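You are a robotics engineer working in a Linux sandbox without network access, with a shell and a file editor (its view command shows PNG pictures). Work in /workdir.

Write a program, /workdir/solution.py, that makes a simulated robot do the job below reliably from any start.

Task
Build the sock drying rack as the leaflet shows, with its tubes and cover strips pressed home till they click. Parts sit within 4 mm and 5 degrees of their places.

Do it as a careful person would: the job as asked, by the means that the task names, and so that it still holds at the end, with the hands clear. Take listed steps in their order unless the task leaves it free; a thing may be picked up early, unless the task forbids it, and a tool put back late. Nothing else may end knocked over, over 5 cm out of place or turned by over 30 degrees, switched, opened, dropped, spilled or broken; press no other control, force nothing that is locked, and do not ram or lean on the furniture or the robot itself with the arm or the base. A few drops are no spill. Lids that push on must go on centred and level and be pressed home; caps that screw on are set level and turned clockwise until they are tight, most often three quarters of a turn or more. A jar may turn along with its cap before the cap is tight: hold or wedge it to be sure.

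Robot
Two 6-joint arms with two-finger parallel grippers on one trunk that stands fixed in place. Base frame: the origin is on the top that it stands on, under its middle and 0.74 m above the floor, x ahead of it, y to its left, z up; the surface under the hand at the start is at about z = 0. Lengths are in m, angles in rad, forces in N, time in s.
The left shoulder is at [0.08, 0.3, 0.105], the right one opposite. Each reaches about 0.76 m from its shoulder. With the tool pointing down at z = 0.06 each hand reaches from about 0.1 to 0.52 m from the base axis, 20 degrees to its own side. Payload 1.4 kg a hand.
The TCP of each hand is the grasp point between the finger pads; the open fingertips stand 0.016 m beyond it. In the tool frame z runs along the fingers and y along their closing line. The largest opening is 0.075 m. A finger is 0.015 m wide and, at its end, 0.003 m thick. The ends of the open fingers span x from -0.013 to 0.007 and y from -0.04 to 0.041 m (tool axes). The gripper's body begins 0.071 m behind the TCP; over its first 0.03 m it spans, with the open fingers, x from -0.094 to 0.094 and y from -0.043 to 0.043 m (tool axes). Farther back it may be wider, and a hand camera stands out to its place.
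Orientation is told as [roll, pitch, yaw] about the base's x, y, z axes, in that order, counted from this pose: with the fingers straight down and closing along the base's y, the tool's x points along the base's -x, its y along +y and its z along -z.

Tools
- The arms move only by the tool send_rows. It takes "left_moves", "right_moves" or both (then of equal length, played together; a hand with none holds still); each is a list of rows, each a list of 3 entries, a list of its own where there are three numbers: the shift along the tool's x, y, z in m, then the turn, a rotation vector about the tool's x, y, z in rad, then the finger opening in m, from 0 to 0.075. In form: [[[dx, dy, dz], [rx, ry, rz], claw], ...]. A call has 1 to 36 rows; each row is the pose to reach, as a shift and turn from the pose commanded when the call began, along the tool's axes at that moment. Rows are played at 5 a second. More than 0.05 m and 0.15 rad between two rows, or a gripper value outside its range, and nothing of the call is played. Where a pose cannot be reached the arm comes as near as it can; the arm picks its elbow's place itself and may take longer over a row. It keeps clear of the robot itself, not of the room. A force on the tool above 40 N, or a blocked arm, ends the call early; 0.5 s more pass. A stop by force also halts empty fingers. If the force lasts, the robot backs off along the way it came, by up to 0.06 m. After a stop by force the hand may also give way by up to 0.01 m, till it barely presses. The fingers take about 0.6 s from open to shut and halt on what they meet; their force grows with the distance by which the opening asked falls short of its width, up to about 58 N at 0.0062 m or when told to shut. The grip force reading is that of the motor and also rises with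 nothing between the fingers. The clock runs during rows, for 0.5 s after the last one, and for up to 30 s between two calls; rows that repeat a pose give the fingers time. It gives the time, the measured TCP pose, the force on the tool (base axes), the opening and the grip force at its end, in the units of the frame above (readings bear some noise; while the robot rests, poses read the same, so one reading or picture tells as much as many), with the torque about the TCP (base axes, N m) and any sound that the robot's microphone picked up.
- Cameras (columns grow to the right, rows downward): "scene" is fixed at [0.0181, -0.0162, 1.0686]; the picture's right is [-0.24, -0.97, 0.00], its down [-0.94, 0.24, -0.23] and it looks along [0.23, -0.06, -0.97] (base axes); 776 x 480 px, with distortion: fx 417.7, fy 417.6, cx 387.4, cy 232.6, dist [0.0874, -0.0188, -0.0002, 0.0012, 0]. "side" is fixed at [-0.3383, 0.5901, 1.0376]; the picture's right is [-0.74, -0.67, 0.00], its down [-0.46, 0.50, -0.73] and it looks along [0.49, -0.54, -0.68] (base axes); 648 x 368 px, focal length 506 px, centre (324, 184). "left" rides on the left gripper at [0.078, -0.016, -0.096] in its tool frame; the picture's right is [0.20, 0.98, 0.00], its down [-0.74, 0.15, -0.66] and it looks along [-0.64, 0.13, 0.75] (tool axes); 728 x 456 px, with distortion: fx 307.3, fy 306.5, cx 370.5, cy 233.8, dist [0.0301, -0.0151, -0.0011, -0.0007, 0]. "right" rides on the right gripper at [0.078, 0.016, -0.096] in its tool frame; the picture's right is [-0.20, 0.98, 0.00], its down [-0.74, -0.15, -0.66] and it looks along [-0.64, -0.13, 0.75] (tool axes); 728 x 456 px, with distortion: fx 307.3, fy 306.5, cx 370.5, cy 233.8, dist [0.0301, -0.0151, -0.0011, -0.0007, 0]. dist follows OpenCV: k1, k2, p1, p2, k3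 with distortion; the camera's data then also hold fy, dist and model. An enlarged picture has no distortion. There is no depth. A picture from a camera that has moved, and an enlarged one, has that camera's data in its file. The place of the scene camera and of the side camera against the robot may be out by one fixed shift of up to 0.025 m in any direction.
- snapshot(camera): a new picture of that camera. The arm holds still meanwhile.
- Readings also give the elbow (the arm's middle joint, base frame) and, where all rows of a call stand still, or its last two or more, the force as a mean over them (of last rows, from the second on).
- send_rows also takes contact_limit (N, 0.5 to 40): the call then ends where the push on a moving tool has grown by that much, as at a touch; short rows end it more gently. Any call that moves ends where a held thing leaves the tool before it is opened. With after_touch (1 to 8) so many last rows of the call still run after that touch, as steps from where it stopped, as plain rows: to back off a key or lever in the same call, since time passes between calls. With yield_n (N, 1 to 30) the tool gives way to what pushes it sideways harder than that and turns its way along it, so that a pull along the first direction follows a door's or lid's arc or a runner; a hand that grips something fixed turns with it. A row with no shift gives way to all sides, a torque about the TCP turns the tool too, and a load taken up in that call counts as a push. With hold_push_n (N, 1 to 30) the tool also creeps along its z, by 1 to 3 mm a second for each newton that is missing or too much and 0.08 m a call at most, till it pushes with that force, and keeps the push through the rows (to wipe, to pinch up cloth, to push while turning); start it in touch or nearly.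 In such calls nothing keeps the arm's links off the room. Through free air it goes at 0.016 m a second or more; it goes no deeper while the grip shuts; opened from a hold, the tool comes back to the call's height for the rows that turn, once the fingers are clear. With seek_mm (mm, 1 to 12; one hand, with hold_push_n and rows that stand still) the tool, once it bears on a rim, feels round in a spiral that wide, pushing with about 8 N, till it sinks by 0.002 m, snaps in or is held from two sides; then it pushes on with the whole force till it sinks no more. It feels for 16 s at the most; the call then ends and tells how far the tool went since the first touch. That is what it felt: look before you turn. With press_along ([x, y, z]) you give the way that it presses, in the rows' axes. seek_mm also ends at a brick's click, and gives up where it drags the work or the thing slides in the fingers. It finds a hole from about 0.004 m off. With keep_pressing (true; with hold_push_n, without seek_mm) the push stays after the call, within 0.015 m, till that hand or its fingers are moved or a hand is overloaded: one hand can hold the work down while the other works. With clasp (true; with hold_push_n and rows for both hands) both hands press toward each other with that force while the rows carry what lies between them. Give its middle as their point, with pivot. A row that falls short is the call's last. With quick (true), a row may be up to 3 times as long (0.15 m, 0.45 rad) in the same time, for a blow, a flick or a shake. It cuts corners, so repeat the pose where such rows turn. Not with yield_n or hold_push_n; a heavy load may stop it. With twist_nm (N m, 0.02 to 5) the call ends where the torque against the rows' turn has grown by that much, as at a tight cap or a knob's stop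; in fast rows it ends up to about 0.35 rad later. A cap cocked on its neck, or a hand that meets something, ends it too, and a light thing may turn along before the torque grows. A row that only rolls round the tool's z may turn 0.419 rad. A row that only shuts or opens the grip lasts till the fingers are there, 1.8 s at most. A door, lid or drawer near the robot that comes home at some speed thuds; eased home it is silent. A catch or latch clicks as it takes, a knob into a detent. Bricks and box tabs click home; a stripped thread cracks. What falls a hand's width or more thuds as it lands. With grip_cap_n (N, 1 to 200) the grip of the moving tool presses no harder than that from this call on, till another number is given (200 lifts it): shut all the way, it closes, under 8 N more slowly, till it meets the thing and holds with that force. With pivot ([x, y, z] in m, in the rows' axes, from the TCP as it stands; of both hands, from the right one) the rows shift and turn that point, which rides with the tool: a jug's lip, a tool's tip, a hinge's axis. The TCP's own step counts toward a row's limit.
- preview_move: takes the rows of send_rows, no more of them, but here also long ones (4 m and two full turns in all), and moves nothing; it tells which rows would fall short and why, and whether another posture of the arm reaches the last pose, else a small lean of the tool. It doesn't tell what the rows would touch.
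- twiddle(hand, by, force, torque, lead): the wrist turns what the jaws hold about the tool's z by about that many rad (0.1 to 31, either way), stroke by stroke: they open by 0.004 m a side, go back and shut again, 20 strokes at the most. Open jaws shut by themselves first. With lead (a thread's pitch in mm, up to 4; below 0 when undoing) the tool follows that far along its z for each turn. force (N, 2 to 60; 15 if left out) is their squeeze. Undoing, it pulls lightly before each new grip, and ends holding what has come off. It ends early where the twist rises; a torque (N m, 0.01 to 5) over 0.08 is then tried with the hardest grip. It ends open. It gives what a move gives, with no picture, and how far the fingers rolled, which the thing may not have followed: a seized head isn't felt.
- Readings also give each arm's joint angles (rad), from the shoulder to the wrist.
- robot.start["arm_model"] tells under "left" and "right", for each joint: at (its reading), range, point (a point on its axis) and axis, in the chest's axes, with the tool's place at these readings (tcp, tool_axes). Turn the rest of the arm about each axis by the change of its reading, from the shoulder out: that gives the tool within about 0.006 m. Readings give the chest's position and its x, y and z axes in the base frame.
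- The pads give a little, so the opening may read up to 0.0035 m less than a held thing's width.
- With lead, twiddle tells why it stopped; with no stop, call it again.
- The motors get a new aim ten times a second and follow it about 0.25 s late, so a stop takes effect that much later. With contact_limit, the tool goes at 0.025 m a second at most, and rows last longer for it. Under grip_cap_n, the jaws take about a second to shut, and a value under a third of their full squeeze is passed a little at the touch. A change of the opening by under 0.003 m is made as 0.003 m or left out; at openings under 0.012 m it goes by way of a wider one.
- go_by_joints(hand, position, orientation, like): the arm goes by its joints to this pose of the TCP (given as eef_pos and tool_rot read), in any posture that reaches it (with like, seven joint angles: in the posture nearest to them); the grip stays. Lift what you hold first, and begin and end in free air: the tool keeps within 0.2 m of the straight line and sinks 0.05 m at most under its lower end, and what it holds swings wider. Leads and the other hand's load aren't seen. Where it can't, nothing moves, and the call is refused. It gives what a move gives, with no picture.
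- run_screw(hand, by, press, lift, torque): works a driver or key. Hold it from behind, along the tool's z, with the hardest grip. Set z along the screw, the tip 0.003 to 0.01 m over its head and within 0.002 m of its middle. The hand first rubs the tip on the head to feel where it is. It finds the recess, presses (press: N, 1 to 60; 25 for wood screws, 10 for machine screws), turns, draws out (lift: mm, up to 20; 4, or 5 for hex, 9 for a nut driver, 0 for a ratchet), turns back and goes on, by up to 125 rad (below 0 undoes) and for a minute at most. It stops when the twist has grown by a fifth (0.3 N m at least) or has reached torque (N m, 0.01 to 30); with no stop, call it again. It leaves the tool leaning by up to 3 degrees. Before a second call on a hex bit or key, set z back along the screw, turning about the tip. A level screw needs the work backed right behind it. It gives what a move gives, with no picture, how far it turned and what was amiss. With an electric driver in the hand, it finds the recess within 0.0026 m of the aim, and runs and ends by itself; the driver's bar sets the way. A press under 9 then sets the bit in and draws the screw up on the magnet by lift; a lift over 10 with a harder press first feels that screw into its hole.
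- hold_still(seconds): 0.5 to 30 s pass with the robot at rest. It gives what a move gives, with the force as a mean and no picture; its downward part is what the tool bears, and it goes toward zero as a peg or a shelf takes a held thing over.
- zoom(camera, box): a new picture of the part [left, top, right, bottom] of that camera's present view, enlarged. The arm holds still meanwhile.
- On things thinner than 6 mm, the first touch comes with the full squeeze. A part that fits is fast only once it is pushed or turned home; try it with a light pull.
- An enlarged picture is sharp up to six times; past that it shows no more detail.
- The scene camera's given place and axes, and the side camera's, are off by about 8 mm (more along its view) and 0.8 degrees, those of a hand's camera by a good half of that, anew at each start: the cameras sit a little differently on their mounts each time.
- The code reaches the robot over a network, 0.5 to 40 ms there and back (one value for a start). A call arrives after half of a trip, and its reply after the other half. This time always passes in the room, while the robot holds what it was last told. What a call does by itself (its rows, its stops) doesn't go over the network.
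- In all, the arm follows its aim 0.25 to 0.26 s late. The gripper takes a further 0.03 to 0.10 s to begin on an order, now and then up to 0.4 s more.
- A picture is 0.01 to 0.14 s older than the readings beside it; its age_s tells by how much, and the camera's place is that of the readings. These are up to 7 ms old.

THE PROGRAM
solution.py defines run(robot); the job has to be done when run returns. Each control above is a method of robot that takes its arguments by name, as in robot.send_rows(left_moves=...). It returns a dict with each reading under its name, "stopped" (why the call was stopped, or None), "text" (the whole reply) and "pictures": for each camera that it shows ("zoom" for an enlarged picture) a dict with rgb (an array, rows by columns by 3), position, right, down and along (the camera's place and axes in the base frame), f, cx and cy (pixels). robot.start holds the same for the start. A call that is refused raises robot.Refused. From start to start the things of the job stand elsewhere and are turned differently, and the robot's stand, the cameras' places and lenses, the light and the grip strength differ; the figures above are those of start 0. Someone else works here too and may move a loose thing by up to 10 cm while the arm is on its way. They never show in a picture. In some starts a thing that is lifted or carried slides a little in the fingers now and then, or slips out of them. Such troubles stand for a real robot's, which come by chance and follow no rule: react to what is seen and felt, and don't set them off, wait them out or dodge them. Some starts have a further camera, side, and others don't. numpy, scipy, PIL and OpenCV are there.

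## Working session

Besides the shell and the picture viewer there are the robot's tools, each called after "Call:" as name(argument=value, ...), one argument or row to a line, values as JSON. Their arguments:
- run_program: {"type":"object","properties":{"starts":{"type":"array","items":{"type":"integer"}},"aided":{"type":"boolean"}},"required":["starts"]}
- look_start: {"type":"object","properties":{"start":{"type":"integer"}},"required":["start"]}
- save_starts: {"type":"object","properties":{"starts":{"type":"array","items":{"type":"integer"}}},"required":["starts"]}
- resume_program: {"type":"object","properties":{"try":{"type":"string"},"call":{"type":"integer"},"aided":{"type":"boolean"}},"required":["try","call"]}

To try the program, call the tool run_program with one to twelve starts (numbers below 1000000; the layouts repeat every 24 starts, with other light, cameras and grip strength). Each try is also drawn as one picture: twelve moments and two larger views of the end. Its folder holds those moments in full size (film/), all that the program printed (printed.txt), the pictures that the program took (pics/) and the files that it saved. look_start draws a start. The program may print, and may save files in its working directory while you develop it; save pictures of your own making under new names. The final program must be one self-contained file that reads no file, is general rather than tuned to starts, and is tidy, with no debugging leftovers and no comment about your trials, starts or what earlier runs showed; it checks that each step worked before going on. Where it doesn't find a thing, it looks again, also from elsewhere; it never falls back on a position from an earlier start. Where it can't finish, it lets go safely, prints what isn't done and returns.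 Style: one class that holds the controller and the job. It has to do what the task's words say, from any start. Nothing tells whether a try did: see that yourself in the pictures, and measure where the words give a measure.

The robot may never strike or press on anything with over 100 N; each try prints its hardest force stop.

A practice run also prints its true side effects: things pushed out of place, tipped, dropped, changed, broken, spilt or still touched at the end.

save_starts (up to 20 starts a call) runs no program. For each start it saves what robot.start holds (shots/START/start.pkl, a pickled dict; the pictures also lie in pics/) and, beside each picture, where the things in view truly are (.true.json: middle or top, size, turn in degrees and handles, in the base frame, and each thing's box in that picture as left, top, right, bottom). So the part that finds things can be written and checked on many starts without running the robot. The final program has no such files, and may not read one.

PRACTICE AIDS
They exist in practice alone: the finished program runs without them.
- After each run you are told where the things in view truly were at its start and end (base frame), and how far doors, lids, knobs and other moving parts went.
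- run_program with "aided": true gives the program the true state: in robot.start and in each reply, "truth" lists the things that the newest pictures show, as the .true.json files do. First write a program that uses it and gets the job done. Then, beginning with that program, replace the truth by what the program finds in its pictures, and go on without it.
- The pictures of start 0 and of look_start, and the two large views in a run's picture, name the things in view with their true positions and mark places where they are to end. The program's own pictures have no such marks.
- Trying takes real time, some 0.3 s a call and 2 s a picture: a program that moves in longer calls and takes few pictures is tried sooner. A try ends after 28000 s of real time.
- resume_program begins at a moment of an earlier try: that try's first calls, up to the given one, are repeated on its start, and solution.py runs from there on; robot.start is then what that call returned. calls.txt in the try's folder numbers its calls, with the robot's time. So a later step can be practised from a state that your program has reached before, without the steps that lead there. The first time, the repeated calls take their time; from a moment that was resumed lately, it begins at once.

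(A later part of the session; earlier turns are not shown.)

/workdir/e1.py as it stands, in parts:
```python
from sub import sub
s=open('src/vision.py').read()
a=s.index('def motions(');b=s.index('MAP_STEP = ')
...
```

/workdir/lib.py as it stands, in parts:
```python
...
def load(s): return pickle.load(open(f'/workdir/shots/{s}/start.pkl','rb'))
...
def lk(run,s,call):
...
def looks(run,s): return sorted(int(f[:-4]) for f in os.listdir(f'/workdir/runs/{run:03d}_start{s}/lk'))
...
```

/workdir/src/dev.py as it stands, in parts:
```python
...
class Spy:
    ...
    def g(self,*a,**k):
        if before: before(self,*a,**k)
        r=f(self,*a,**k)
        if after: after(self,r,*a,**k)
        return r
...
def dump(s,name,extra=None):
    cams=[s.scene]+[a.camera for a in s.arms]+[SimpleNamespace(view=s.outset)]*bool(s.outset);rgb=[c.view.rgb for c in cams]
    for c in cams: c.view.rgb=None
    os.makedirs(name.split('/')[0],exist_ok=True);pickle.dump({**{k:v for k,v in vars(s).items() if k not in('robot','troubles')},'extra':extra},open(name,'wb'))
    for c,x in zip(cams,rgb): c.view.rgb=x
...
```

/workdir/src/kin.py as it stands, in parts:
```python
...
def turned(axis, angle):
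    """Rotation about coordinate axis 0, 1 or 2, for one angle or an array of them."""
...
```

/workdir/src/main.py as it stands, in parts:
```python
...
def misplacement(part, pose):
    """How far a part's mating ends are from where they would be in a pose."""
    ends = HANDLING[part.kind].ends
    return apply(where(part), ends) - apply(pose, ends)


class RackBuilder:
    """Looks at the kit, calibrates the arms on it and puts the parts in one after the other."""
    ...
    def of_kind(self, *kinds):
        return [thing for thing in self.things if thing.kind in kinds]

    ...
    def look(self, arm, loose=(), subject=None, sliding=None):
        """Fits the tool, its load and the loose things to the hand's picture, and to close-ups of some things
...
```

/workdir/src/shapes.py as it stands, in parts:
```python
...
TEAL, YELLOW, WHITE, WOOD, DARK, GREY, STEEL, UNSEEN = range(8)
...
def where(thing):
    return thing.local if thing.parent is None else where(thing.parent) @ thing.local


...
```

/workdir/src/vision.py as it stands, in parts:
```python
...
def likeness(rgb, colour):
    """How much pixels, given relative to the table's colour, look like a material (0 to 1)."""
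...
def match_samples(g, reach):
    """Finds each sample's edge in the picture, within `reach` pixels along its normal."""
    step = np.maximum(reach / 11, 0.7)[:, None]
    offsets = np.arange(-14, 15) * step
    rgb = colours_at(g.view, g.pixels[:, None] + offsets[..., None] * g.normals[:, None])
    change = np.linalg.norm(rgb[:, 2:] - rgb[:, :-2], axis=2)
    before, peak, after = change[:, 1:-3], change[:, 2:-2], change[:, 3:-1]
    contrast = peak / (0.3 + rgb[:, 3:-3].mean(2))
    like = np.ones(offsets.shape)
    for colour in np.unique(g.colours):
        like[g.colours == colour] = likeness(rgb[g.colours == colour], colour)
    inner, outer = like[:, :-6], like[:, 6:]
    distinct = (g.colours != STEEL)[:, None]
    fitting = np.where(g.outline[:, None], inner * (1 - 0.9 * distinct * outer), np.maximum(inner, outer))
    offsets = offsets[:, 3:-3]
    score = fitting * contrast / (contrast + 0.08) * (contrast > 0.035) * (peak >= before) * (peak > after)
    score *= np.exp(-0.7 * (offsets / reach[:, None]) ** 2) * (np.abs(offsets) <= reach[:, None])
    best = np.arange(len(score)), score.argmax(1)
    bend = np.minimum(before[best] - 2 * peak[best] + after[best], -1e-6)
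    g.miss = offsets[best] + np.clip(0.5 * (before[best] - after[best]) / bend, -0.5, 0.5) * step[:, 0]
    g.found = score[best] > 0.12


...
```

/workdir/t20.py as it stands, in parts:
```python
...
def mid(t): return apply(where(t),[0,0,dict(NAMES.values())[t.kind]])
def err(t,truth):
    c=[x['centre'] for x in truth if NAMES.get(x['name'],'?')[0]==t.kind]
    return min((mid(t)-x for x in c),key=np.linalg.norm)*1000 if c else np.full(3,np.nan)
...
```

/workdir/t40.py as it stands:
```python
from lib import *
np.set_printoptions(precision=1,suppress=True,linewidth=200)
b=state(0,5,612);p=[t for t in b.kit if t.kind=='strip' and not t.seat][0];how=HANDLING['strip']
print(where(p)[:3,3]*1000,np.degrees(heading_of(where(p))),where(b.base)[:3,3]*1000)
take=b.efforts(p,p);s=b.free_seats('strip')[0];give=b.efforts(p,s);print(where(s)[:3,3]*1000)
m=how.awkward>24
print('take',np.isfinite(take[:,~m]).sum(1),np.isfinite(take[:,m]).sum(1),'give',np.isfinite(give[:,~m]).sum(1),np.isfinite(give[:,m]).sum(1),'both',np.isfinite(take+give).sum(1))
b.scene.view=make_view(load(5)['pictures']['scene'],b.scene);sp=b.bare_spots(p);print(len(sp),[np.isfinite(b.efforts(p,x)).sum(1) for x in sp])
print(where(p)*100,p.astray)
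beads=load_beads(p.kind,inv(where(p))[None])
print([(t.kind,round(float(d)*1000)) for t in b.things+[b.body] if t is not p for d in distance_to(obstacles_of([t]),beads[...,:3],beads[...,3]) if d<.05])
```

View /workdir/v/a.png

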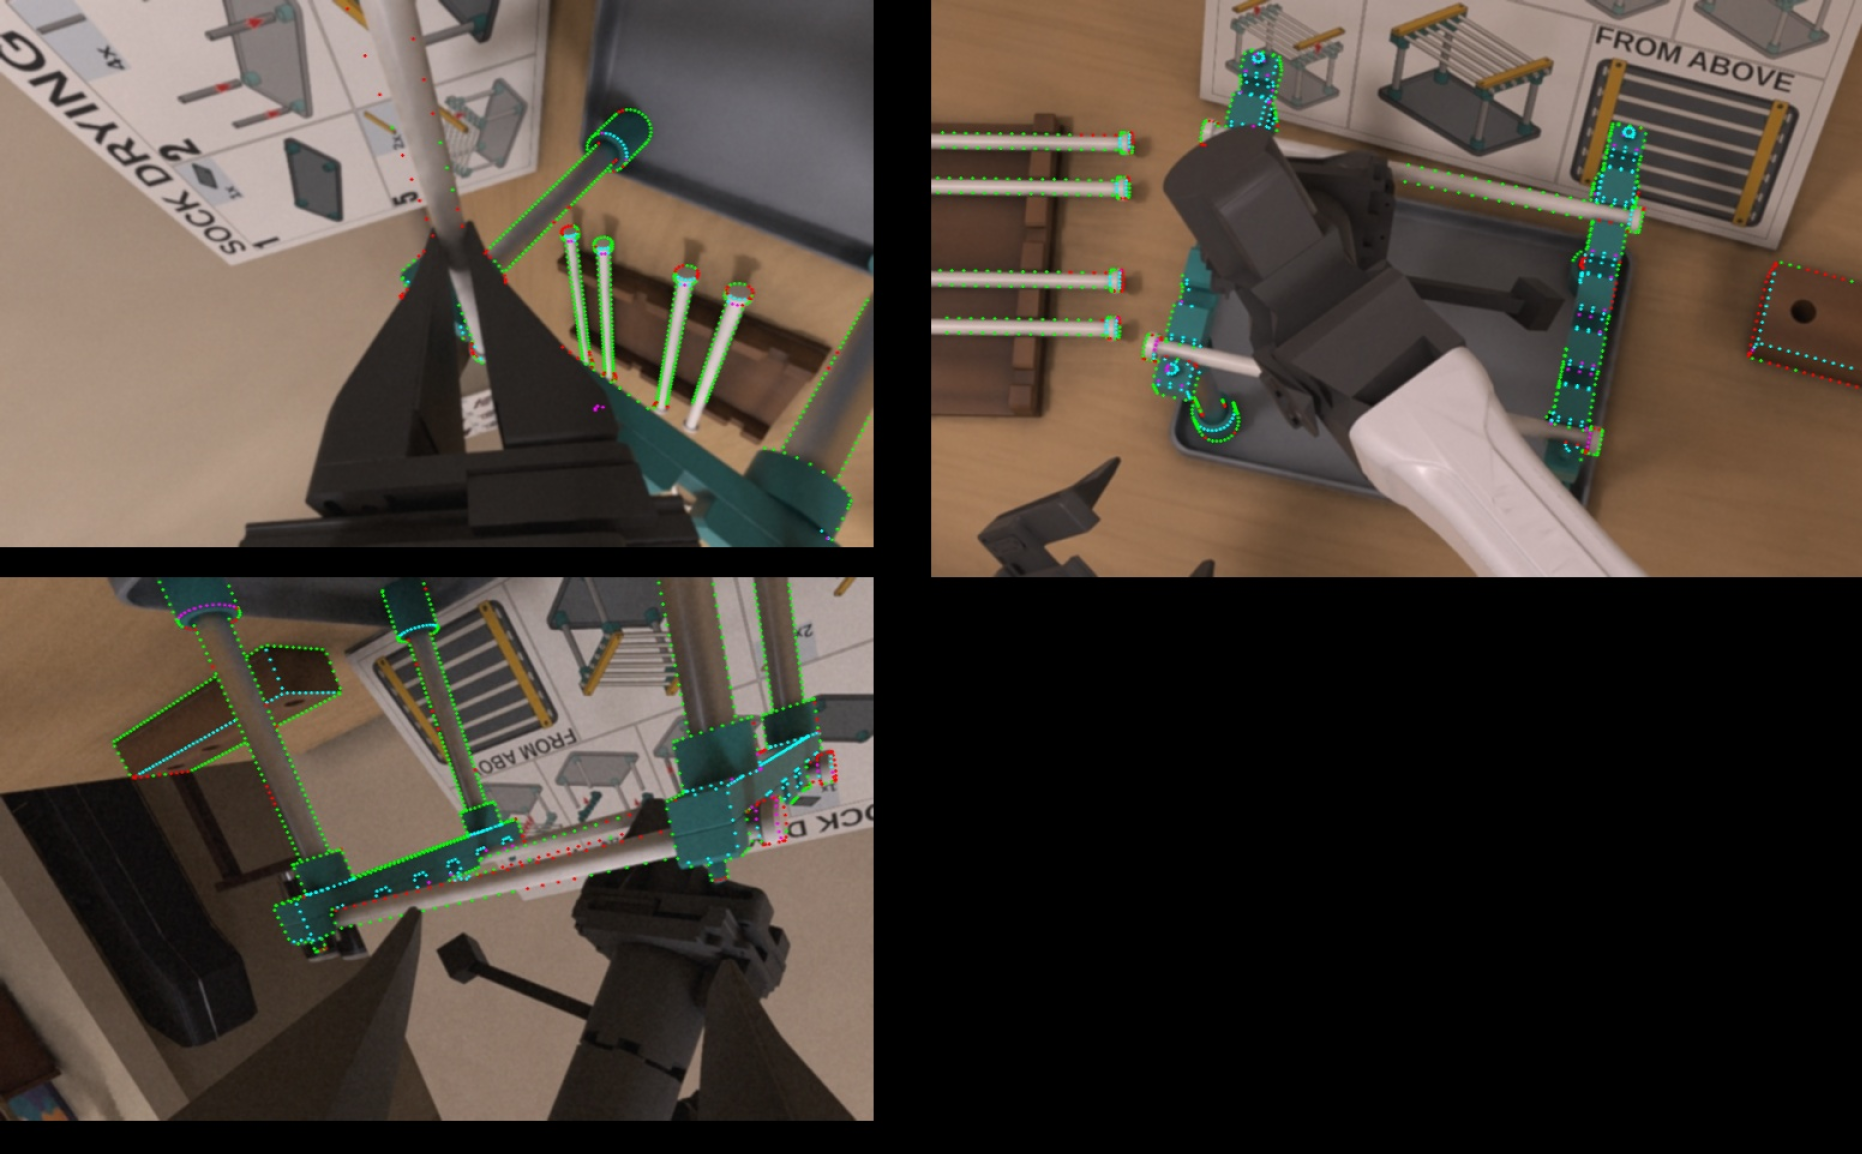

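```bash
cd /workdir; nproc; cat t37.py; python3 - <<'E'
import pickle
n,k,p,t=pickle.load(open('/workdir/runs/027_start401/rp/423.pkl','rb'))
for x in t:
    if 'rod' in x['name'] or 'rail' in x['name']: print(x)
E
sed -n 1,110p src/shapes.py
```

```text
2
# replays looks: t37.py run:start:call ...
from t20 import *
np.set_printoptions(precision=1,suppress=True,linewidth=200)
G=RackBuilder.look.__globals__;_h=G['agreement']
def h(*a): r=_h(*a);print(' hits',r,end='');return r
G['agreement']=h
for a in sys.argv[1:]:
    r,s,c=map(int,a.split(':'));c=max(k for k in looks(r,s) if k<=c)
    b=lk(r,s,c);arm,loose,subject,sl=b.extra;p=arm.load or sl;m=mid(p);t=time.time();print(a,p.kind,end='')
    b.look(*b.extra);print(' moved',(mid(p)-m)*1000,'err',err(p,b.robot.truth),'base err',err(b.base,b.robot.truth),round(time.time()-t,1))
{'name': 'notched rail', 'centre': [0.403, 0.107, 0.174], 'size': [0.027, 0.215, 0.047], 'yaw': -89.0, 'tilt': 0, 'foot_top_z': [0.15, 0.197]}
{'name': 'notched rail', 'centre': [0.408, -0.116, 0.174], 'size': [0.027, 0.215, 0.047], 'yaw': 91.0, 'tilt': 0, 'foot_top_z': [0.15, 0.197]}
{'name': 'drying rod', 'centre': [0.321, -0.005, 0.183], 'size': [0.263, 0.016, 0.016], 'yaw': -89.0, 'tilt': 56, 'foot_top_z': [0.172, 0.194]}
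{'name': 'drying rod', 'centre': [0.34, 0.314, 0.023], 'size': [0.263, 0.016, 0.016], 'yaw': -77.0, 'tilt': 11, 'foot_top_z': [0.014, 0.032]}
{'name': 'drying rod', 'centre': [0.373, 0.322, 0.023], 'size': [0.263, 0.016, 0.016], 'yaw': -77.0, 'tilt': 11, 'foot_top_z': [0.014, 0.032]}
{'name': 'drying rod', 'centre': [0.457, -0.001, 0.183], 'size': [0.263, 0.016, 0.016], 'yaw': -89.0, 'tilt': 61, 'foot_top_z': [0.172, 0.194]}
{'name': 'drying rod', 'centre': [0.439, 0.337, 0.023], 'size': [0.263, 0.016, 0.016], 'yaw': -77.0, 'tilt': 11, 'foot_top_z': [0.014, 0.032]}
{'name': 'drying rod', 'centre': [0.472, 0.344, 0.023], 'size': [0.263, 0.016, 0.016], 'yaw': -77.0, 'tilt': 11, 'foot_top_z': [0.014, 0.032]}


# ---------------------------------------------------------------- shapes of the parts

SOCKET_X, SOCKET_Y, SOCKET_TOP, TRAY_FLOOR = 0.112, 0.076, 0.0333, 0.006
TUBE_R, TUBE_LENGTH = 0.008, 0.16
HALF_BAR, HALF_WIDTH, PEG_X, STRIP_TOP = 0.1075, 0.010, 0.0991, 0.0098
RAIL_UNDER, RAIL_NOTCH, RAIL_TOP, PEG_TOP = 0.0168, 0.0278, 0.039, 0.046
ROD_R, HALF_ROD = 0.005, 0.1312
RAIL_LEVEL = TRAY_FLOOR + TUBE_LENGTH - 0.016
NOTCHES = (np.arange(6) - 2.5) * 0.034
HOLDER_SLOTS = (np.arange(4) - 1.5) * 0.06
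SOCKETS = list(itertools.product((-SOCKET_X, SOCKET_X), (-SOCKET_Y, SOCKET_Y)))
TEAL, YELLOW, WHITE, WOOD, DARK, GREY, STEEL, UNSEEN = range(8)


def ring(centre, axis, radius, count):
    """Points of a circle and its tangents there."""
    axis = unit(axis)
    u = unit(np.cross(axis, np.eye(3)[np.argmin(np.abs(axis))]))
    angle = np.arange(count)[:, None] * 2 * np.pi / count
    spokes = np.cos(angle) * u + np.sin(angle) * np.cross(axis, u)
    return np.asarray(centre) + radius * spokes, np.cross(axis, spokes)


def along(a, b, spacing):
    """Evenly spread points between two ends."""
    a, b = np.asarray(a, float), np.asarray(b, float)
    count = max(1, round(np.linalg.norm(b - a) / spacing))
    return a + (np.arange(count)[:, None] + 0.5) / count * (b - a)


def edge(points, tangents, colour, radius=0.0):
    """Edge samples; with a radius they lie on the outline of a cylinder round these points."""
    rows = np.c_[points, np.broadcast_to(tangents, points.shape), np.tile([radius, colour], (len(points), 1))]
    return [("edges", rows)]


def line(a, b, colour, spacing=0.004, radius=0.0):
    return edge(along(a, b, spacing), unit(np.subtract(b, a)), colour, radius)


def circle(centre, axis, radius, colour, count=16):
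    return edge(*ring(centre, axis, radius, count), colour)


def hull(corners, colour=UNSEEN):
    """A convex solid, which hides what is behind it."""
    corners = np.asarray(corners, float)
    centre = (corners.min(0) + corners.max(0)) / 2
    return [("solids", SimpleNamespace(planes=np.unique(ConvexHull(corners).equations.round(6), axis=0),
                                       centre=centre, radius=np.linalg.norm(corners - centre, axis=1).max(),
                                       colour=colour))]


def corners_of(low, high):
    return np.array(list(itertools.product(*zip(low, high))), float)


def box(low, high, colour, spacing):
    corners = corners_of(low, high)
    return sum((line(a, b, colour, spacing) for a, b in itertools.combinations(corners, 2)
                if np.count_nonzero(a != b) == 1), hull(corners, colour))


def cylinder(a, b, radius, colour, spacing=0.004, rims=(0, 1), count=16):
    axis = np.subtract(b, a)
    pieces = hull(np.vstack([ring(end, axis, radius, 14)[0] for end in (a, b)]), colour)
    pieces += line(a, b, colour, spacing, radius) + line(a, b, colour, spacing, -radius)
    return sum((circle((a, b)[end], axis, radius, colour, count) for end in rims), pieces)


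def bulk(low, high, radius=0.0):
    """A box, grown by a radius, that the arms keep clear of."""
    return [("bulk", np.r_[np.add(low, high) / 2, np.abs(np.subtract(high, low)) / 2, radius])]


def make_shape(pieces):
    def every(name):
        return [value for key, value in pieces if key == name]
    return SimpleNamespace(edges=np.vstack(every("edges") + [np.zeros((0, 8))]), solids=every("solids"),
                           bulk=np.reshape(every("bulk"), (-1, 7)))


def base_shape():
    pieces = hull(corners_of((-0.14, -0.105, 0), (0.14, 0.105, TRAY_FLOOR)))
    pieces += bulk((-0.14, -0.105, 0), (0.14, 0.105, TRAY_FLOOR))
    for s in (-1, 1):
        for rim in (((s * 0.136, -0.1, 0), (s * 0.14, 0.1, 0.016)), ((-0.135, s * 0.101, 0), (0.135, s * 0.105, 0.016))):
            pieces += hull(corners_of(*rim)) + bulk(*rim)
    for x, y in SOCKETS:
        pieces += cylinder((x, y, TRAY_FLOOR), (x, y, SOCKET_TOP), 0.014, TEAL, 0.003, count=32)
        pieces += bulk((x - 0.01, y - 0.01, 0), (x + 0.01, y + 0.01, SOCKET_TOP - 0.004), 0.004)
    return make_shape(pieces)


def tube_shape():
    pieces = cylinder((0, 0, 0.0012), (0, 0, TUBE_LENGTH - 0.0012), TUBE_R, STEEL, 0.003, count=32)
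    return make_shape(pieces + bulk((0, 0, 0.006), (0, 0, TUBE_LENGTH - 0.006), TUBE_R))


def rail_shape():
    pieces = hull(corners_of((-HALF_BAR, -HALF_WIDTH, RAIL_UNDER), (HALF_BAR, HALF_WIDTH, RAIL_NOTCH)), TEAL)
    pieces += bulk((-HALF_BAR, -HALF_WIDTH, RAIL_UNDER), (HALF_BAR, HALF_WIDTH, RAIL_TOP))
    outline, bevel, half_notch = [], 0.0018, 0.0056
    for a, b in zip(np.r_[-HALF_BAR, NOTCHES + half_notch], np.r_[NOTCHES - half_notch, HALF_BAR]):
        tooth = [(a, RAIL_NOTCH), (a, RAIL_TOP - bevel), (a + bevel, RAIL_TOP),
                 (b - bevel, RAIL_TOP), (b, RAIL_TOP - bevel), (b, RAIL_NOTCH)]
        pieces += hull([(x, y, z) for x, z in tooth for y in (-HALF_WIDTH, HALF_WIDTH)], TEAL)
        outline += tooth
```

```bash
cd /workdir; grep -n "self.table\|arm.command + sag\|arm.in_step = arm.load" src/main.py; cat t20.py
```

```text
82:        self.table = None  # two corners of the area that things were seen to stand on
138:            arm.command, arm.sag = arm.command + sag - arm.sag, sag
479:        on_top = np.all((beads[..., :2] > self.table[0]) & (beads[..., :2] < self.table[1]), axis=(1, 2))
684:        part, arm.in_step = arm.load, False
729:        self.outset, self.table = self.snapshot(self.scene), (corners.min(0), corners.max(0))
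# offline in-hand test: t20.py RUN STARTS perturb every
from lib import *
NAMES={'rack base':('base',.017),'notched rail':('rail',.0235),'cover strip':('strip',.005),'drying rod':('rod',0),'upright tube':('tube',.08)}
def mid(t): return apply(where(t),[0,0,dict(NAMES.values())[t.kind]])
def err(t,truth):
    c=[x['centre'] for x in truth if NAMES.get(x['name'],'?')[0]==t.kind]
    return min((mid(t)-x for x in c),key=np.linalg.norm)*1000 if c else np.full(3,np.nan)
if __name__=='__main__':
  run=int(sys.argv[1]);pert=float(sys.argv[3]);every=int(sys.argv[4]);rng=np.random.default_rng(1);stat={};t0=time.time();n=0
  for s in map(int,sys.argv[2].split(',')):
    off=np.zeros(3)
    for c in looks(run,s)[::every]:
        b=lk(run,s,c);arm,loose,subject=b.extra[:3]
        if not arm.load or (len(sys.argv)>5 and arm.load.kind not in sys.argv[5]): continue
        if run<19:
            arm.grip.local=np.eye(4);arm.grip.play=spread((2,.4,2),(.8,2,.8));b.take_hold(arm,arm.load,b.grasp_of(arm))
        if b.seat is None or mid(arm.load)[2]-where(b.seat)[2,3]-dict(NAMES.values())[arm.load.kind]<HANDLING[arm.load.kind].depth: continue
        d=pert*rng.uniform(-1,1,6)*spread((28,0,6),(0,9,0));arm.held_at=h=arm.held_at@untwist(d)
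        b.look(arm,loose,subject,arm.grip);n+=1
        e=err(b.base,b.robot.truth);off=off if np.isnan(e[0]) else e
        e=err(arm.load,b.robot.truth)-off;moved=np.abs(twist(inv(h)@arm.held_at)).max()>1e-9
        bad=np.linalg.norm(e)>3.5;k=stat.setdefault(arm.load.kind,[0,0,0]);k[0]+=1;k[1]+=int(moved);k[2]+=int(bad)
        if bad: print(s,c,arm.load.kind,'W' if b.other(arm).watching else '-','d',d[[0,2,4]]*1000,'moved',twist(inv(h)@arm.held_at)[[0,2,4]]*1000,'err',e)
  print(stat,(time.time()-t0)/n)
```

```bash
cd /workdir; cat > t40.py <<'E'
# rod look accuracy under variants: t40.py variant...
from t20 import *
import inspect as I
np.set_printoptions(precision=1,suppress=True,linewidth=200)
G=RackBuilder.look.__globals__
if not os.path.exists('t40.pkl'):
    L=[]
    for d in sorted(os.listdir('runs')):
        if d[:3] in('026','027'):
            r,s=int(d[:3]),int(d[9:])
            for c in looks(r,s):
                b=pickle.load(open(f'runs/{d}/lk/{c}.pkl','rb'));arm,loose,subject,sl=b['extra']
                if b['part'].kind=='rod' and subject and len(subject)>3 and b['seat'] in b['seats']['rod']:
                    L.append((r,s,c,'hover' if sl else 'held' if arm.load else 'free'))
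    pickle.dump(L,open('t40.pkl','wb'))
L=pickle.load(open('t40.pkl','rb'))
src=open('src/vision.py').read()
V={'0':[],
'a':[('distinct = (g.colours != STEEL)[:, None]','distinct = ~np.isin(g.colours,(STEEL,WHITE))[:, None]')],
'b':[('distinct = (g.colours != STEEL)[:, None]','distinct = np.where(g.colours==WHITE,.6,g.colours!=STEEL)[:, None];inner=np.where((g.colours==WHITE)[:,None],np.maximum(inner,.4*likeness(rgb,STEEL)[:,:-6]),inner)')],
'c':[('distinct = (g.colours != STEEL)[:, None]','distinct = np.where(g.colours==WHITE,.3,g.colours!=STEEL)[:, None];inner=np.where((g.colours==WHITE)[:,None],np.maximum(inner,.6*likeness(rgb,STEEL)[:,:-6]),inner)')],
'd':[('distinct = (g.colours != STEEL)[:, None]','distinct = ~np.isin(g.colours,(STEEL,WHITE))[:, None];inner=np.where((g.colours==WHITE)[:,None],likeness(rgb,STEEL)[:,:-6],inner)')],
}
if os.path.exists('t40v.py'): exec(open('t40v.py').read())
for v in sys.argv[1:]:
    t=src
    for a,b in V[v]: assert a in t;t=t.replace(a,b)
    exec(t,G);out={}
    for r,s,c,kind in [x for x in L if x[3]=='held']+[x for x in L if x[3]=='free'][::2]+[x for x in L if x[3]=='hover'][::5]:
        b=lk(r,s,c);arm,loose,subject,sl=b.extra;F=b.look(arm,loose,subject);p=b.part
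        e=err(p,b.robot.truth);true=mid(p)*1000-e;e=e-np.nanmean([err(t,b.robot.truth) for t in b.of_kind('rail')],0)
        if kind=='hover': out.setdefault(kind,[]).append((np.linalg.norm(e),r,s,c))
        elif abs(true[2]-183)<.6:
            m=min((misplacement(p,where(b.seat)@T) for T in(np.eye(4),turned(2,np.pi))),key=np.linalg.norm)@where(b.seat)[:3,:3]*1000
            out.setdefault(kind,[]).append((np.abs(m[:,1:]).max(),r,s,c))
    for k,x in out.items():
        e=np.array([a[0] for a in x]);print(v,k,len(e),np.nanpercentile(e,[50,75,90,97,100]),[(round(a[0],1),*a[1:]) for a in sorted(x)[-3:]],flush=True)
E
(time python3 t40.py 0) 2>&1 | tail -8; (python3 t40.py a b > v/o1.txt 2>&1 &  python3 t40.py c d > v/o2.txt 2>&1; wait); cat v/o1.txt v/o2.txt
```

```text
0 held 146 [0.8 1.2 1.9 3.8 6.9] [(np.float64(5.5), 27, 401, 442), (np.float64(5.8), 27, 401, 421), (np.float64(6.9), 27, 401, 467)]
0 free 74 [0.8 1.1 2.2 3.3 3.8] [(np.float64(3.4), 27, 401, 643), (np.float64(3.7), 27, 412, 495), (np.float64(3.8), 26, 401, 461)]
0 hover 109 [ 1.1  1.8  2.3  4.3 40. ] [(np.float64(4.7), 26, 404, 584), (np.float64(7.0), 26, 401, 533), (np.float64(40.0), 26, 406, 653)]

real	4m40.078s
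user	4m8.915s
sys	0m1.867s
Still running in the background as job /tmp/bash_jobs.1000/501fff74f60d (pid 13338).
```

```bash
cd /workdir; cat > t41.py <<'E'
import numpy as np,glob,sys
np.set_printoptions(precision=0,suppress=True,linewidth=200)
R=[]
for f in sorted(glob.glob(f'runs/{sys.argv[1]}_start*/joints.txt')):
    rows=[l.split() for l in open(f)]
    for hand in('left','right'):
        S=[(p[2],np.array(p[4:],float).reshape(4,6)*1000) for p in rows if p[1]==hand and not('419' in f and int(p[0])>645)]
        sh=np.array([v[3]-v[1] for n,v in S if n.endswith('settle/shake')])
        gl=[(v[3]-v[1],v[3]-v[0]) for n,v in S if n.endswith('glide') and ('release' in n or 'draw' in n or 'insert' in n)]
        if len(sh)<4: continue
        r,d=np.array(gl).transpose(1,0,2)
        up=[np.median(r[d[:,j]>6,j]) if (d[:,j]>6).any() else np.nan for j in range(6)];dn=[np.median(r[d[:,j]<-6,j]) if (d[:,j]<-6).any() else np.nan for j in range(6)]
        print(f[9:17],hand[0],len(sh),'shake med',np.median(sh,0),'sd',sh.std(0),'| moving+',np.array(up),'moving-',np.array(dn))
E
python3 t41.py 027
```

```text
start401 l 27 shake med [2. 3. 6. 2. 4. 0.] sd [2. 6. 6. 3. 2. 2.] | moving+ [ nan -22. -21. -22.  -5.  -6.] moving- [ 9. 25. 26. 20. 19. 13.]
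start401 r 46 shake med [ 0.  5.  8. -1.  1. -1.] sd [1. 6. 6. 4. 4. 2.] | moving+ [ -8. -29. -16. -29. -16. -15.] moving- [ 7. 29. 31. 23. 17. 16.]
start403 r 44 shake med [ 1.  4.  3.  2.  2. -0.] sd [2. 4. 3. 2. 2. 2.] | moving+ [-11. -19. -22. -22. -19. -16.] moving- [10. 24. 24. 24. 20. 18.]
start404 l 45 shake med [ 21.  13.  23. -19.  -6.  13.] sd [ 6.  3. 15.  7.  4.  8.] | moving+ [ 11. -14.  -4. -44.  -3.   7.] moving- [27. 24. 45.  3. 11. 30.]
start404 r 26 shake med [-0.  3.  2.  2. -0. -1.] sd [2. 4. 4. 3. 2. 3.] | moving+ [-15. -15. -23. -16. -18. -20.] moving- [ 5. 23. 19. 26. 14. 15.]
start407 l 33 shake med [0. 6. 4. 2. 2. 1.] sd [1. 4. 4. 3. 2. 1.] | moving+ [ nan -18. -18. -22. -14.  nan] moving- [ 9. 25. 20. 26. 20. 15.]
start407 r 28 shake med [-0.  4.  5.  2.  0. -2.] sd [1. 5. 7. 3. 4. 2.] | moving+ [ -4. -17. -18. -20. -22. -18.] moving- [ 3. 26. 20. 26. 17.  9.]
start412 l 38 shake med [-0.  6.  3.  3.  1. -0.] sd [2. 4. 4. 4. 3. 2.] | moving+ [ -6. -16. -21. -24. -19. -12.] moving- [ 9. 24. 22. 26. 19. 19.]
start412 r 24 shake med [ 0.  6.  8.  2.  1. -2.] sd [2. 4. 6. 4. 3. 3.] | moving+ [ -8. -27. -17. -28. -19. -13.] moving- [ 8. 30. 25. 30. 19. 15.]
start413 r 49 shake med [4. 1. 6. 0. 4. 4.] sd [4. 5. 4. 3. 3. 4.] | moving+ [  1. -14. -16. -24. -13.  -7.] moving- [ 9. 18. 23. 22. 21. 20.]
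start414 l 17 shake med [-1.  7.  8.  3.  1. -2.] sd [1. 6. 5. 3. 2. 2.] | moving+ [ nan -29. -16. -22.  nan  nan] moving- [ 6. 29. 19. 25. 15. 12.]
start414 r 36 shake med [ 0.  6.  3.  2.  1. -1.] sd [2. 4. 3. 3. 3. 2.] | moving+ [ -8. -18. -16. -21. -16. -15.] moving- [ 5. 28. 21. 24. 17. 15.]
start415 l 24 shake med [ 0.  6.  5. -1.  2. -1.] sd [1. 5. 3. 2. 2. 1.] | moving+ [ nan -20. -18. -24.  nan  nan] moving- [ 6. 27. 28. 18. 17. 14.]
start415 r 26 shake med [2. 7. 4. 1. 1. 1.] sd [2. 5. 4. 3. 3. 2.] | moving+ [ -8. -16. -23. -18. -18.  -9.] moving- [10. 34. 21. 28. 19. 17.]
start416 l 35 shake med [-1.  2.  7.  2.  1.  1.] sd [2. 5. 5. 5. 2. 3.] | moving+ [ nan -16. -17. -24.  nan -13.] moving- [ 6. 17. 27. 24. 15. 16.]
start416 r 17 shake med [ 1.  6.  7. -3.  0.  1.] sd [2. 3. 5. 3. 2. 2.] | moving+ [-10. -23. -18. -24. -17. -17.] moving- [ 5. 25. 24. 25. 15. 14.]
start417 l 16 shake med [ 1.  7.  5.  0.  0. -1.] sd [1. 3. 3. 3. 2. 2.] | moving+ [ -4. -18. -20. -22. -15. -13.] moving- [nan 24. 26. 22. nan nan]
start417 r 35 shake med [-0.  7.  5.  3.  2. -0.] sd [2. 6. 5. 4. 2. 3.] | moving+ [ nan -17. -20. -18.  nan  nan] moving- [ 5. 23. 17. 29. 17. 10.]
start418 r 50 shake med [3. 3. 5. 4. 3. 2.] sd [3. 4. 3. 3. 3. 2.] | moving+ [ -6. -11. -16. -26. -18. -18.] moving- [12. 11. 21. 26. 24. 22.]
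start419 l 6 shake med [-0.  1.  5. -1. -2.  1.] sd [1. 4. 6. 3. 2. 1.] | moving+ [-10.  nan -11. -22. -19. -11.] moving- [nan 32. nan 19. nan nan]
start419 r 34 shake med [-0.  6.  2.  2.  0.  0.] sd [3. 4. 5. 3. 3. 4.] | moving+ [-17.  -9. -18. -18. -15. -30.] moving- [ 7. 21. 15. 22. 17. 16.]
```

```bash
cd /workdir; cat > t42.py <<'E'
import numpy as np,sys
np.set_printoptions(precision=0,suppress=True,linewidth=200)
r,s,h,a,b=sys.argv[1:6]
for l in open(f'runs/{int(r):03d}_start{s}/joints.txt'):
    p=l.split()
    if int(a)<=int(p[0])<=int(b) and p[1][0]==h and (len(sys.argv)<7 or sys.argv[6] in p[2]):
        v=np.array(p[4:],float).reshape(4,6)*1000
        print(p[0],p[2][-22:].rjust(22),'cmd',v[1],'sag',v[2],'q-cmd',v[3]-v[1])
E
python3 t42.py 27 404 l 0 420 settle | head -8; echo; python3 t42.py 27 413 r 0 900 pick/settle;echo; python3 t42.py 27 418 r 0 900 pick/settle; cat v/o1.txt v/o2.txt
```

```text
313      pick/settle/shake cmd [  367.   387.  1565.  1160.   -44. -1670.] sag [0. 0. 0. 0. 0. 0.] q-cmd [  4.  20. -22.   0. -11.  -6.]
329   line_up/settle/shake cmd [-1303.   294.  1357.  1290.  -862.   204.] sag [0. 0. 0. 0. 0. 0.] q-cmd [ 22.  10.  24. -35.  -9.  18.]
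333   line_up/settle/shake cmd [-1306.   287.  1348.  1302.  -858.   192.] sag [  8.   6.  14. -20.  -5.  10.] q-cmd [ 22.  10.  26. -26.  -9.  16.]
337   line_up/settle/shake cmd [-1308.   283.  1342.  1303.  -856.   188.] sag [  8.   8.  20. -20.  -7.  14.] q-cmd [ 22.  13.  23. -30.  -5.  19.]
341   line_up/settle/shake cmd [-1309.   281.  1341.  1304.  -856.   187.] sag [  8.  11.  20. -20.  -6.  15.] q-cmd [ 22.  15.  21. -28.  -5.  20.]
345   line_up/settle/shake cmd [-1308.   278.  1341.  1304.  -856.   188.] sag [  8.  13.  20. -20.  -5.  15.] q-cmd [ 21.  12.  24. -30.  -6.  19.]
349   line_up/settle/shake cmd [-1308.   279.  1341.  1303.  -856.   188.] sag [  8.  13.  20. -20.  -6.  15.] q-cmd [ 22.  14.  24. -27.  -7.  18.]
375      pick/settle/shake cmd [  301.   274.  1694.  1166.  -172. -1738.] sag [0. 0. 0. 0. 0. 0.] q-cmd [  5.  20. -22.  -0. -12.  -6.]

52      pick/settle/shake cmd [-666.  483. 1212.  986. -339. -614.] sag [0. 0. 0. 0. 0. 0.] q-cmd [ 2.  5.  5. -1.  2.  2.]
99      pick/settle/shake cmd [-141.  246. 1543.  845.  141.  218.] sag [0. 0. 0. 0. 0. 0.] q-cmd [ 1.  3.  8. -2.  1. -0.]
145      pick/settle/shake cmd [-544.  340. 1426.  881. -285. -495.] sag [0. 0. 0. 0. 0. 0.] q-cmd [ 2. -3. 12. -5.  1.  2.]
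187      pick/settle/shake cmd [-321.  619.  925. 1343.   26.   76.] sag [0. 0. 0. 0. 0. 0.] q-cmd [ 2. -8.  5.  2.  5.  2.]
231      pick/settle/shake cmd [  285.   470.  1437.  1074.  -493. -1238.] sag [0. 0. 0. 0. 0. 0.] q-cmd [ 4.  3.  7. -3.  3.  2.]
273      pick/settle/shake cmd [-596.  274. 1693.  943.  339.  934.] sag [0. 0. 0. 0. 0. 0.] q-cmd [ 1. -2.  7. -3.  1.  1.]
313      pick/settle/shake cmd [1118.  809.  876. 1053.  -56.  -92.] sag [0. 0. 0. 0. 0. 0.] q-cmd [ 2. -5.  5. -3.  7.  2.]
356      pick/settle/shake cmd [1192.  787.  912. 1037.  -20.  -24.] sag [0. 0. 0. 0. 0. 0.] q-cmd [ 3. -0. 13. -6.  3.  1.]
399      pick/settle/shake cmd [1261.  793.  901. 1042.    5.   37.] sag [0. 0. 0. 0. 0. 0.] q-cmd [ 2. -4.  9. -4.  4.  0.]
442      pick/settle/shake cmd [ 977.  704. 1095.  821. -132. -209.] sag [0. 0. 0. 0. 0. 0.] q-cmd [ 3. -2. -1.  1.  5.  1.]
482      pick/settle/shake cmd [1053.  842.  820. 1082.  -78. -157.] sag [0. 0. 0. 0. 0. 0.] q-cmd [ 3.  7. -5.  4.  5. -1.]
525      pick/settle/shake cmd [ 910.  772.  978.  883. -164. -272.] sag [0. 0. 0. 0. 0. 0.] q-cmd [ 3. -7.  1.  0.  5. -0.]
565      pick/settle/shake cmd [-1252.   446.  1750.  1474.   -22.    85.] sag [0. 0. 0. 0. 0. 0.] q-cmd [-2. -2. 10. -4. -2. -3.]
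632      pick/settle/shake cmd [-569. -171. 2250.  796.  471. 1016.] sag [0. 0. 0. 0. 0. 0.] q-cmd [ 4. -3.  6. -1.  3.  2.]

52      pick/settle/shake cmd [-1068.   642.  1218.   671.  -911.  -761.] sag [0. 0. 0. 0. 0. 0.] q-cmd [ 1. -6.  7. -2.  1.  2.]
98      pick/settle/shake cmd [-906.  623. 1198.  466. -278. -153.] sag [0. 0. 0. 0. 0. 0.] q-cmd [-0. -2.  7.  6.  5.  2.]
145      pick/settle/shake cmd [-935.  541. 1120. 1041. -601. -789.] sag [0. 0. 0. 0. 0. 0.] q-cmd [ 1. -2. 13.  2. -2. -2.]
189      pick/settle/shake cmd [-685.  668.  775. 1442.   19.  164.] sag [0. 0. 0. 0. 0. 0.] q-cmd [ 0.  1.  5.  4. -1. -0.]
230      pick/settle/shake cmd [-1577.   191.  1791.   765.    53.   212.] sag [0. 0. 0. 0. 0. 0.] q-cmd [-2.  4.  5.  4. -0. -2.]
271      pick/settle/shake cmd [-1087.   626.  1209.   814.   210.   464.] sag [0. 0. 0. 0. 0. 0.] q-cmd [ 1. -4. 10.  2.  1. -1.]
315      pick/settle/shake cmd [1114.  444. 1474. 1226.  -24. -270.] sag [0. 0. 0. 0. 0. 0.] q-cmd [1. 6. 3. 1. 4. 3.]
363      pick/settle/shake cmd [ 593.  371. 1645.  676. -511. -675.] sag [0. 0. 0. 0. 0. 0.] q-cmd [ 1.  8.  3.  3.  2. -1.]
406      pick/settle/shake cmd [ 830.  430. 1482. 1027. -181. -535.] sag [0. 0. 0. 0. 0. 0.] q-cmd [-2.  1.  6.  2.  2. -1.]
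449      pick/settle/shake cmd [1038.  506. 1389. 1253.  -17. -344.] sag [0. 0. 0. 0. 0. 0.] q-cmd [-1. 10.  1.  0.  3. -0.]
492      pick/settle/shake cmd [ 944.  449. 1453. 1018. -155. -423.] sag [0. 0. 0. 0. 0. 0.] q-cmd [ 0.  2. -2.  4.  2. -2.]
534      pick/settle/shake cmd [ 914.  454. 1524.  617. -130. -487.] sag [0. 0. 0. 0. 0. 0.] q-cmd [-0.  3.  4.  4.  2.  0.]
577      pick/settle/shake cmd [-1014.    10.  2145.   394.   281.   480.] sag [0. 0. 0. 0. 0. 0.] q-cmd [ 3.  4.  7.  3. -0. -2.]
641      pick/settle/shake cmd [-1321.   -37.  2144.   536.   187.   418.] sag [0. 0. 0. 0. 0. 0.] q-cmd [4. 0. 2. 5. 4. 4.]
a held 146 [0.8 1.2 2.  3.9 6.2] [(np.float64(5.9), 27, 401, 421), (np.float64(6.1), 27, 401, 442), (np.float64(6.2), 27, 401, 467)]
a free 74 [0.8 1.1 1.6 2.9 4.4] [(np.float64(3.1), 27, 401, 739), (np.float64(3.4), 27, 419, 425), (np.float64(4.4), 26, 401, 461)]
a hover 109 [ 1.   1.6  2.1  3.3 40. ] [(np.float64(4.7), 26, 404, 584), (np.float64(8.2), 26, 401, 533), (np.float64(40.0), 26, 406, 653)]
c held 146 [0.8 1.  1.7 2.4 5.6] [(np.float64(3.9), 27, 401, 561), (np.float64(5.1), 26, 404, 503), (np.float64(5.6), 27, 401, 442)]
c free 74 [0.8 1.1 1.4 2.  3.3] [(np.float64(2.1), 26, 411, 486), (np.float64(2.2), 27, 404, 363), (np.float64(3.3), 27, 419, 425)]
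c hover 109 [ 1.   1.4  1.8  2.6 40.1] [(np.float64(3.4), 26, 404, 584), (np.float64(7.1), 26, 401, 533), (np.float64(40.1), 26, 406, 653)]
```

```bash
cd /workdir; python3 t42.py 27 404 l 0 320 | cut -c1-150; grep -n "TEXT\|STOPPED\|TROUBLE" runs/027_start404/log.txt | cut -c1-260 | head; cat v/o1.txt v/o2.txt | cut -c1-60
```

```text
1     prepare/rise/glide cmd [ -12.  128.  991. 1459.   23.  -17.] sag [0. 0. 0. 0. 0. 0.] q-cmd [  0. -16.  21. -24.  -2.  -0.]
4  park_both/park/travel cmd [2300.  150.  950. 1400.    0.    0.] sag [0. 0. 0. 0. 0. 0.] q-cmd [-10.   0. -12.  21.  10.   4.]
18 epare/calibrate/travel cmd [-958.  208. 1306. 1154.   24.  247.] sag [0. 0. 0. 0. 0. 0.] q-cmd [  5.  -9. -11.  21.   0.  -9.]
20 epare/calibrate/travel cmd [-1390.  -663.  2316.   874.  -157.  1271.] sag [0. 0. 0. 0. 0. 0.] q-cmd [  4.   9. -15.  26.  15. -17.]
23 epare/calibrate/travel cmd [ -689.  -415.  2220.   828.   690. -1165.] sag [0. 0. 0. 0. 0. 0.] q-cmd [ -9.  -5. -20. -15. -24.  12.]
26 epare/calibrate/travel cmd [-430. -240. 1984. 1219.  601. 1757.] sag [0. 0. 0. 0. 0. 0.] q-cmd [-3. -4. 11. -9. 18. -6.]
29 epare/calibrate/travel cmd [ -930.   654.   789.  1236.   690. -1560.] sag [0. 0. 0. 0. 0. 0.] q-cmd [  9. -22.  16. -10. -16.  12.]
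32  calibrate/park/travel cmd [2300.  150.  950. 1400.    0.    0.] sag [0. 0. 0. 0. 0. 0.] q-cmd [ -8.  21. -14. -12.  19. -12.]
65 ce/post_watcher/travel cmd [-926. -756. 2418.  227.  411. -548.] sag [0. 0. 0. 0. 0. 0.] q-cmd [  9.  10. -20.  27. -17.  14.]
89  park_both/park/travel cmd [2300.  150.  950. 1400.    0.    0.] sag [0. 0. 0. 0. 0. 0.] q-cmd [ -8. -18.  24. -28.  18. -13.]
107 ce/post_watcher/travel cmd [  628.   233.  1880.  1103.  1199. -1479.] sag [0. 0. 0. 0. 0. 0.] q-cmd [  8. -12. -16.  20. -27.  22.]
131  park_both/park/travel cmd [2300.  150.  950. 1400.    0.    0.] sag [0. 0. 0. 0. 0. 0.] q-cmd [ -9.  24.  13. -14.  20. -13.]
149 ce/post_watcher/travel cmd [-1170.  -712.  2242.   958.    43.  -555.] sag [0. 0. 0. 0. 0. 0.] q-cmd [ 18.   5. -19.  30.  -7.  18.]
175  park_both/park/travel cmd [2300.  150.  950. 1400.    0.    0.] sag [0. 0. 0. 0. 0. 0.] q-cmd [-11. -13.  17. -20.  -1. -14.]
194 ce/post_watcher/travel cmd [-220. -119. 1984. 1465.  221. 1473.] sag [0. 0. 0. 0. 0. 0.] q-cmd [ 13.  20. -15. -14. -19.  -7.]
222  park_both/park/travel cmd [2300.  150.  950. 1400.    0.    0.] sag [0. 0. 0. 0. 0. 0.] q-cmd [  8. -43.  54.   4.  31.   7.]
240 ce/post_watcher/travel cmd [-732. -716. 1986.  968.  500.  219.] sag [0. 0. 0. 0. 0. 0.] q-cmd [ 32.  22.  -9.  18. -24.  11.]
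269  park_both/park/travel cmd [2300.  150.  950. 1400.    0.    0.] sag [0. 0. 0. 0. 0. 0.] q-cmd [  9. -40.  52. -37.  36.   4.]
285 ce/post_watcher/travel cmd [ 393. -640. 1730. 1471.  477.  707.] sag [0. 0. 0. 0. 0. 0.] q-cmd [-28.   0.  -1. -26. -57. -49.]
309  park_both/park/travel cmd [2300.  150.  950. 1400.    0.    0.] sag [0. 0. 0. 0. 0. 0.] q-cmd [  3. -51.  69.   2.  30.   3.]
312    advance/pick/travel cmd [  367.   387.  1565.  1160.   -44. -1670.] sag [0. 0. 0. 0. 0. 0.] q-cmd [ 11.  -8. -43.  20.   8.   5.]
313      pick/settle/shake cmd [  367.   387.  1565.  1160.   -44. -1670.] sag [0. 0. 0. 0. 0. 0.] q-cmd [  4.  20. -22.   0. -11.  -6.]
316     advance/pick/glide cmd [  362.   431.  1722.   977.   -18. -1659.] sag [  2.  12. -13.   0.  -7.  -4.] q-cmd [  9. -11. -42.  27. -33. -15.]
317     advance/pick/glide cmd [  360.   435.  1729.   971.   -13. -1658.] sag [  2.  12. -13.   0.  -7.  -4.] q-cmd [ 10. -13. -44.  22. -31. -16.]
318     advance/pick/glide cmd [  359.   437.  1732.   974.   -14. -1657.] sag [  2.  12. -13.   0.  -7.  -4.] q-cmd [ 10. -14. -37.  19. -32. -17.]
319  assemble/advance/pick cmd [  366.   411.  1708.   993.   -39. -1670.] sag [  2.  12. -13.   0.  -7.  -4.] q-cmd [  5.   9. -12.  -5.  -9.  -4.]
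320     advance/pick/glide cmd [  368.   351.  1553.  1183.   -41. -1672.] sag [  2.  12. -13.   0.  -7.  -4.] q-cmd [  2.  40.  -2. -22.  -7.  -4.]
130:[83 188s] TEXT send_rows ['heard: snap']
179:[126 271s] TEXT send_rows ['heard: snap']
230:[169 353s] TEXT send_rows ['heard: snap']
282:[214 444s] STOPPED stopped in row 6 (right hand): the arm was blocked; the commanded pose is now the measured one
283:[214 444s] TEXT send_rows ['heard: snap', 'stopped in row 6 (right hand): the arm was blocked; the commanded pose is now the measured one']
895:[681 1294s] STOPPED stopped in row 6 (right hand): the held thing left the tool; the commanded pose is now the measured one
896:[681 1294s] TEXT send_rows ['stopped in row 6 (right hand): the held thing left the tool; the commanded pose is now the measured one']
897:[682 1294s] !! TROUBLE RuntimeError: stopped in row 6 (right hand): the held thing left the tool; the commanded pose is now the measured one IN ['assemble', 'advance', 'pick', 'glide', 'play']
1040:[762 1450s] TEXT send_rows ['heard: snap']
1078:[798 1527s] TEXT send_rows ['heard: thud, thud']
a held 146 [0.8 1.2 2.  3.9 6.2] [(np.float64(5.9), 27, 401,
a free 74 [0.8 1.1 1.6 2.9 4.4] [(np.float64(3.1), 27, 401, 
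a hover 109 [ 1.   1.6  2.1  3.3 40. ] [(np.float64(4.7), 26
b held 146 [0.8 1.1 1.9 3.9 6.5] [(np.float64(5.7), 27, 401,
b free 74 [0.8 1.1 1.7 3.  3.8] [(np.float64(3.2), 27, 401, 
b hover 109 [ 1.   1.5  2.1  2.8 40.1] [(np.float64(4.7), 26
c held 146 [0.8 1.  1.7 2.4 5.6] [(np.float64(3.9), 27, 401,
c free 74 [0.8 1.1 1.4 2.  3.3] [(np.float64(2.1), 26, 411, 
c hover 109 [ 1.   1.4  1.8  2.6 40.1] [(np.float64(3.4), 26
d held 146 [0.8 1.  1.6 2.1 3.2] [(np.float64(2.2), 27, 404,
d free 74 [0.8 1.1 1.3 1.9 2.2] [(np.float64(1.9), 26, 411, 
d hover 109 [ 1.   1.4  1.8  2.5 40. ] [(np.float64(2.6), 27
```

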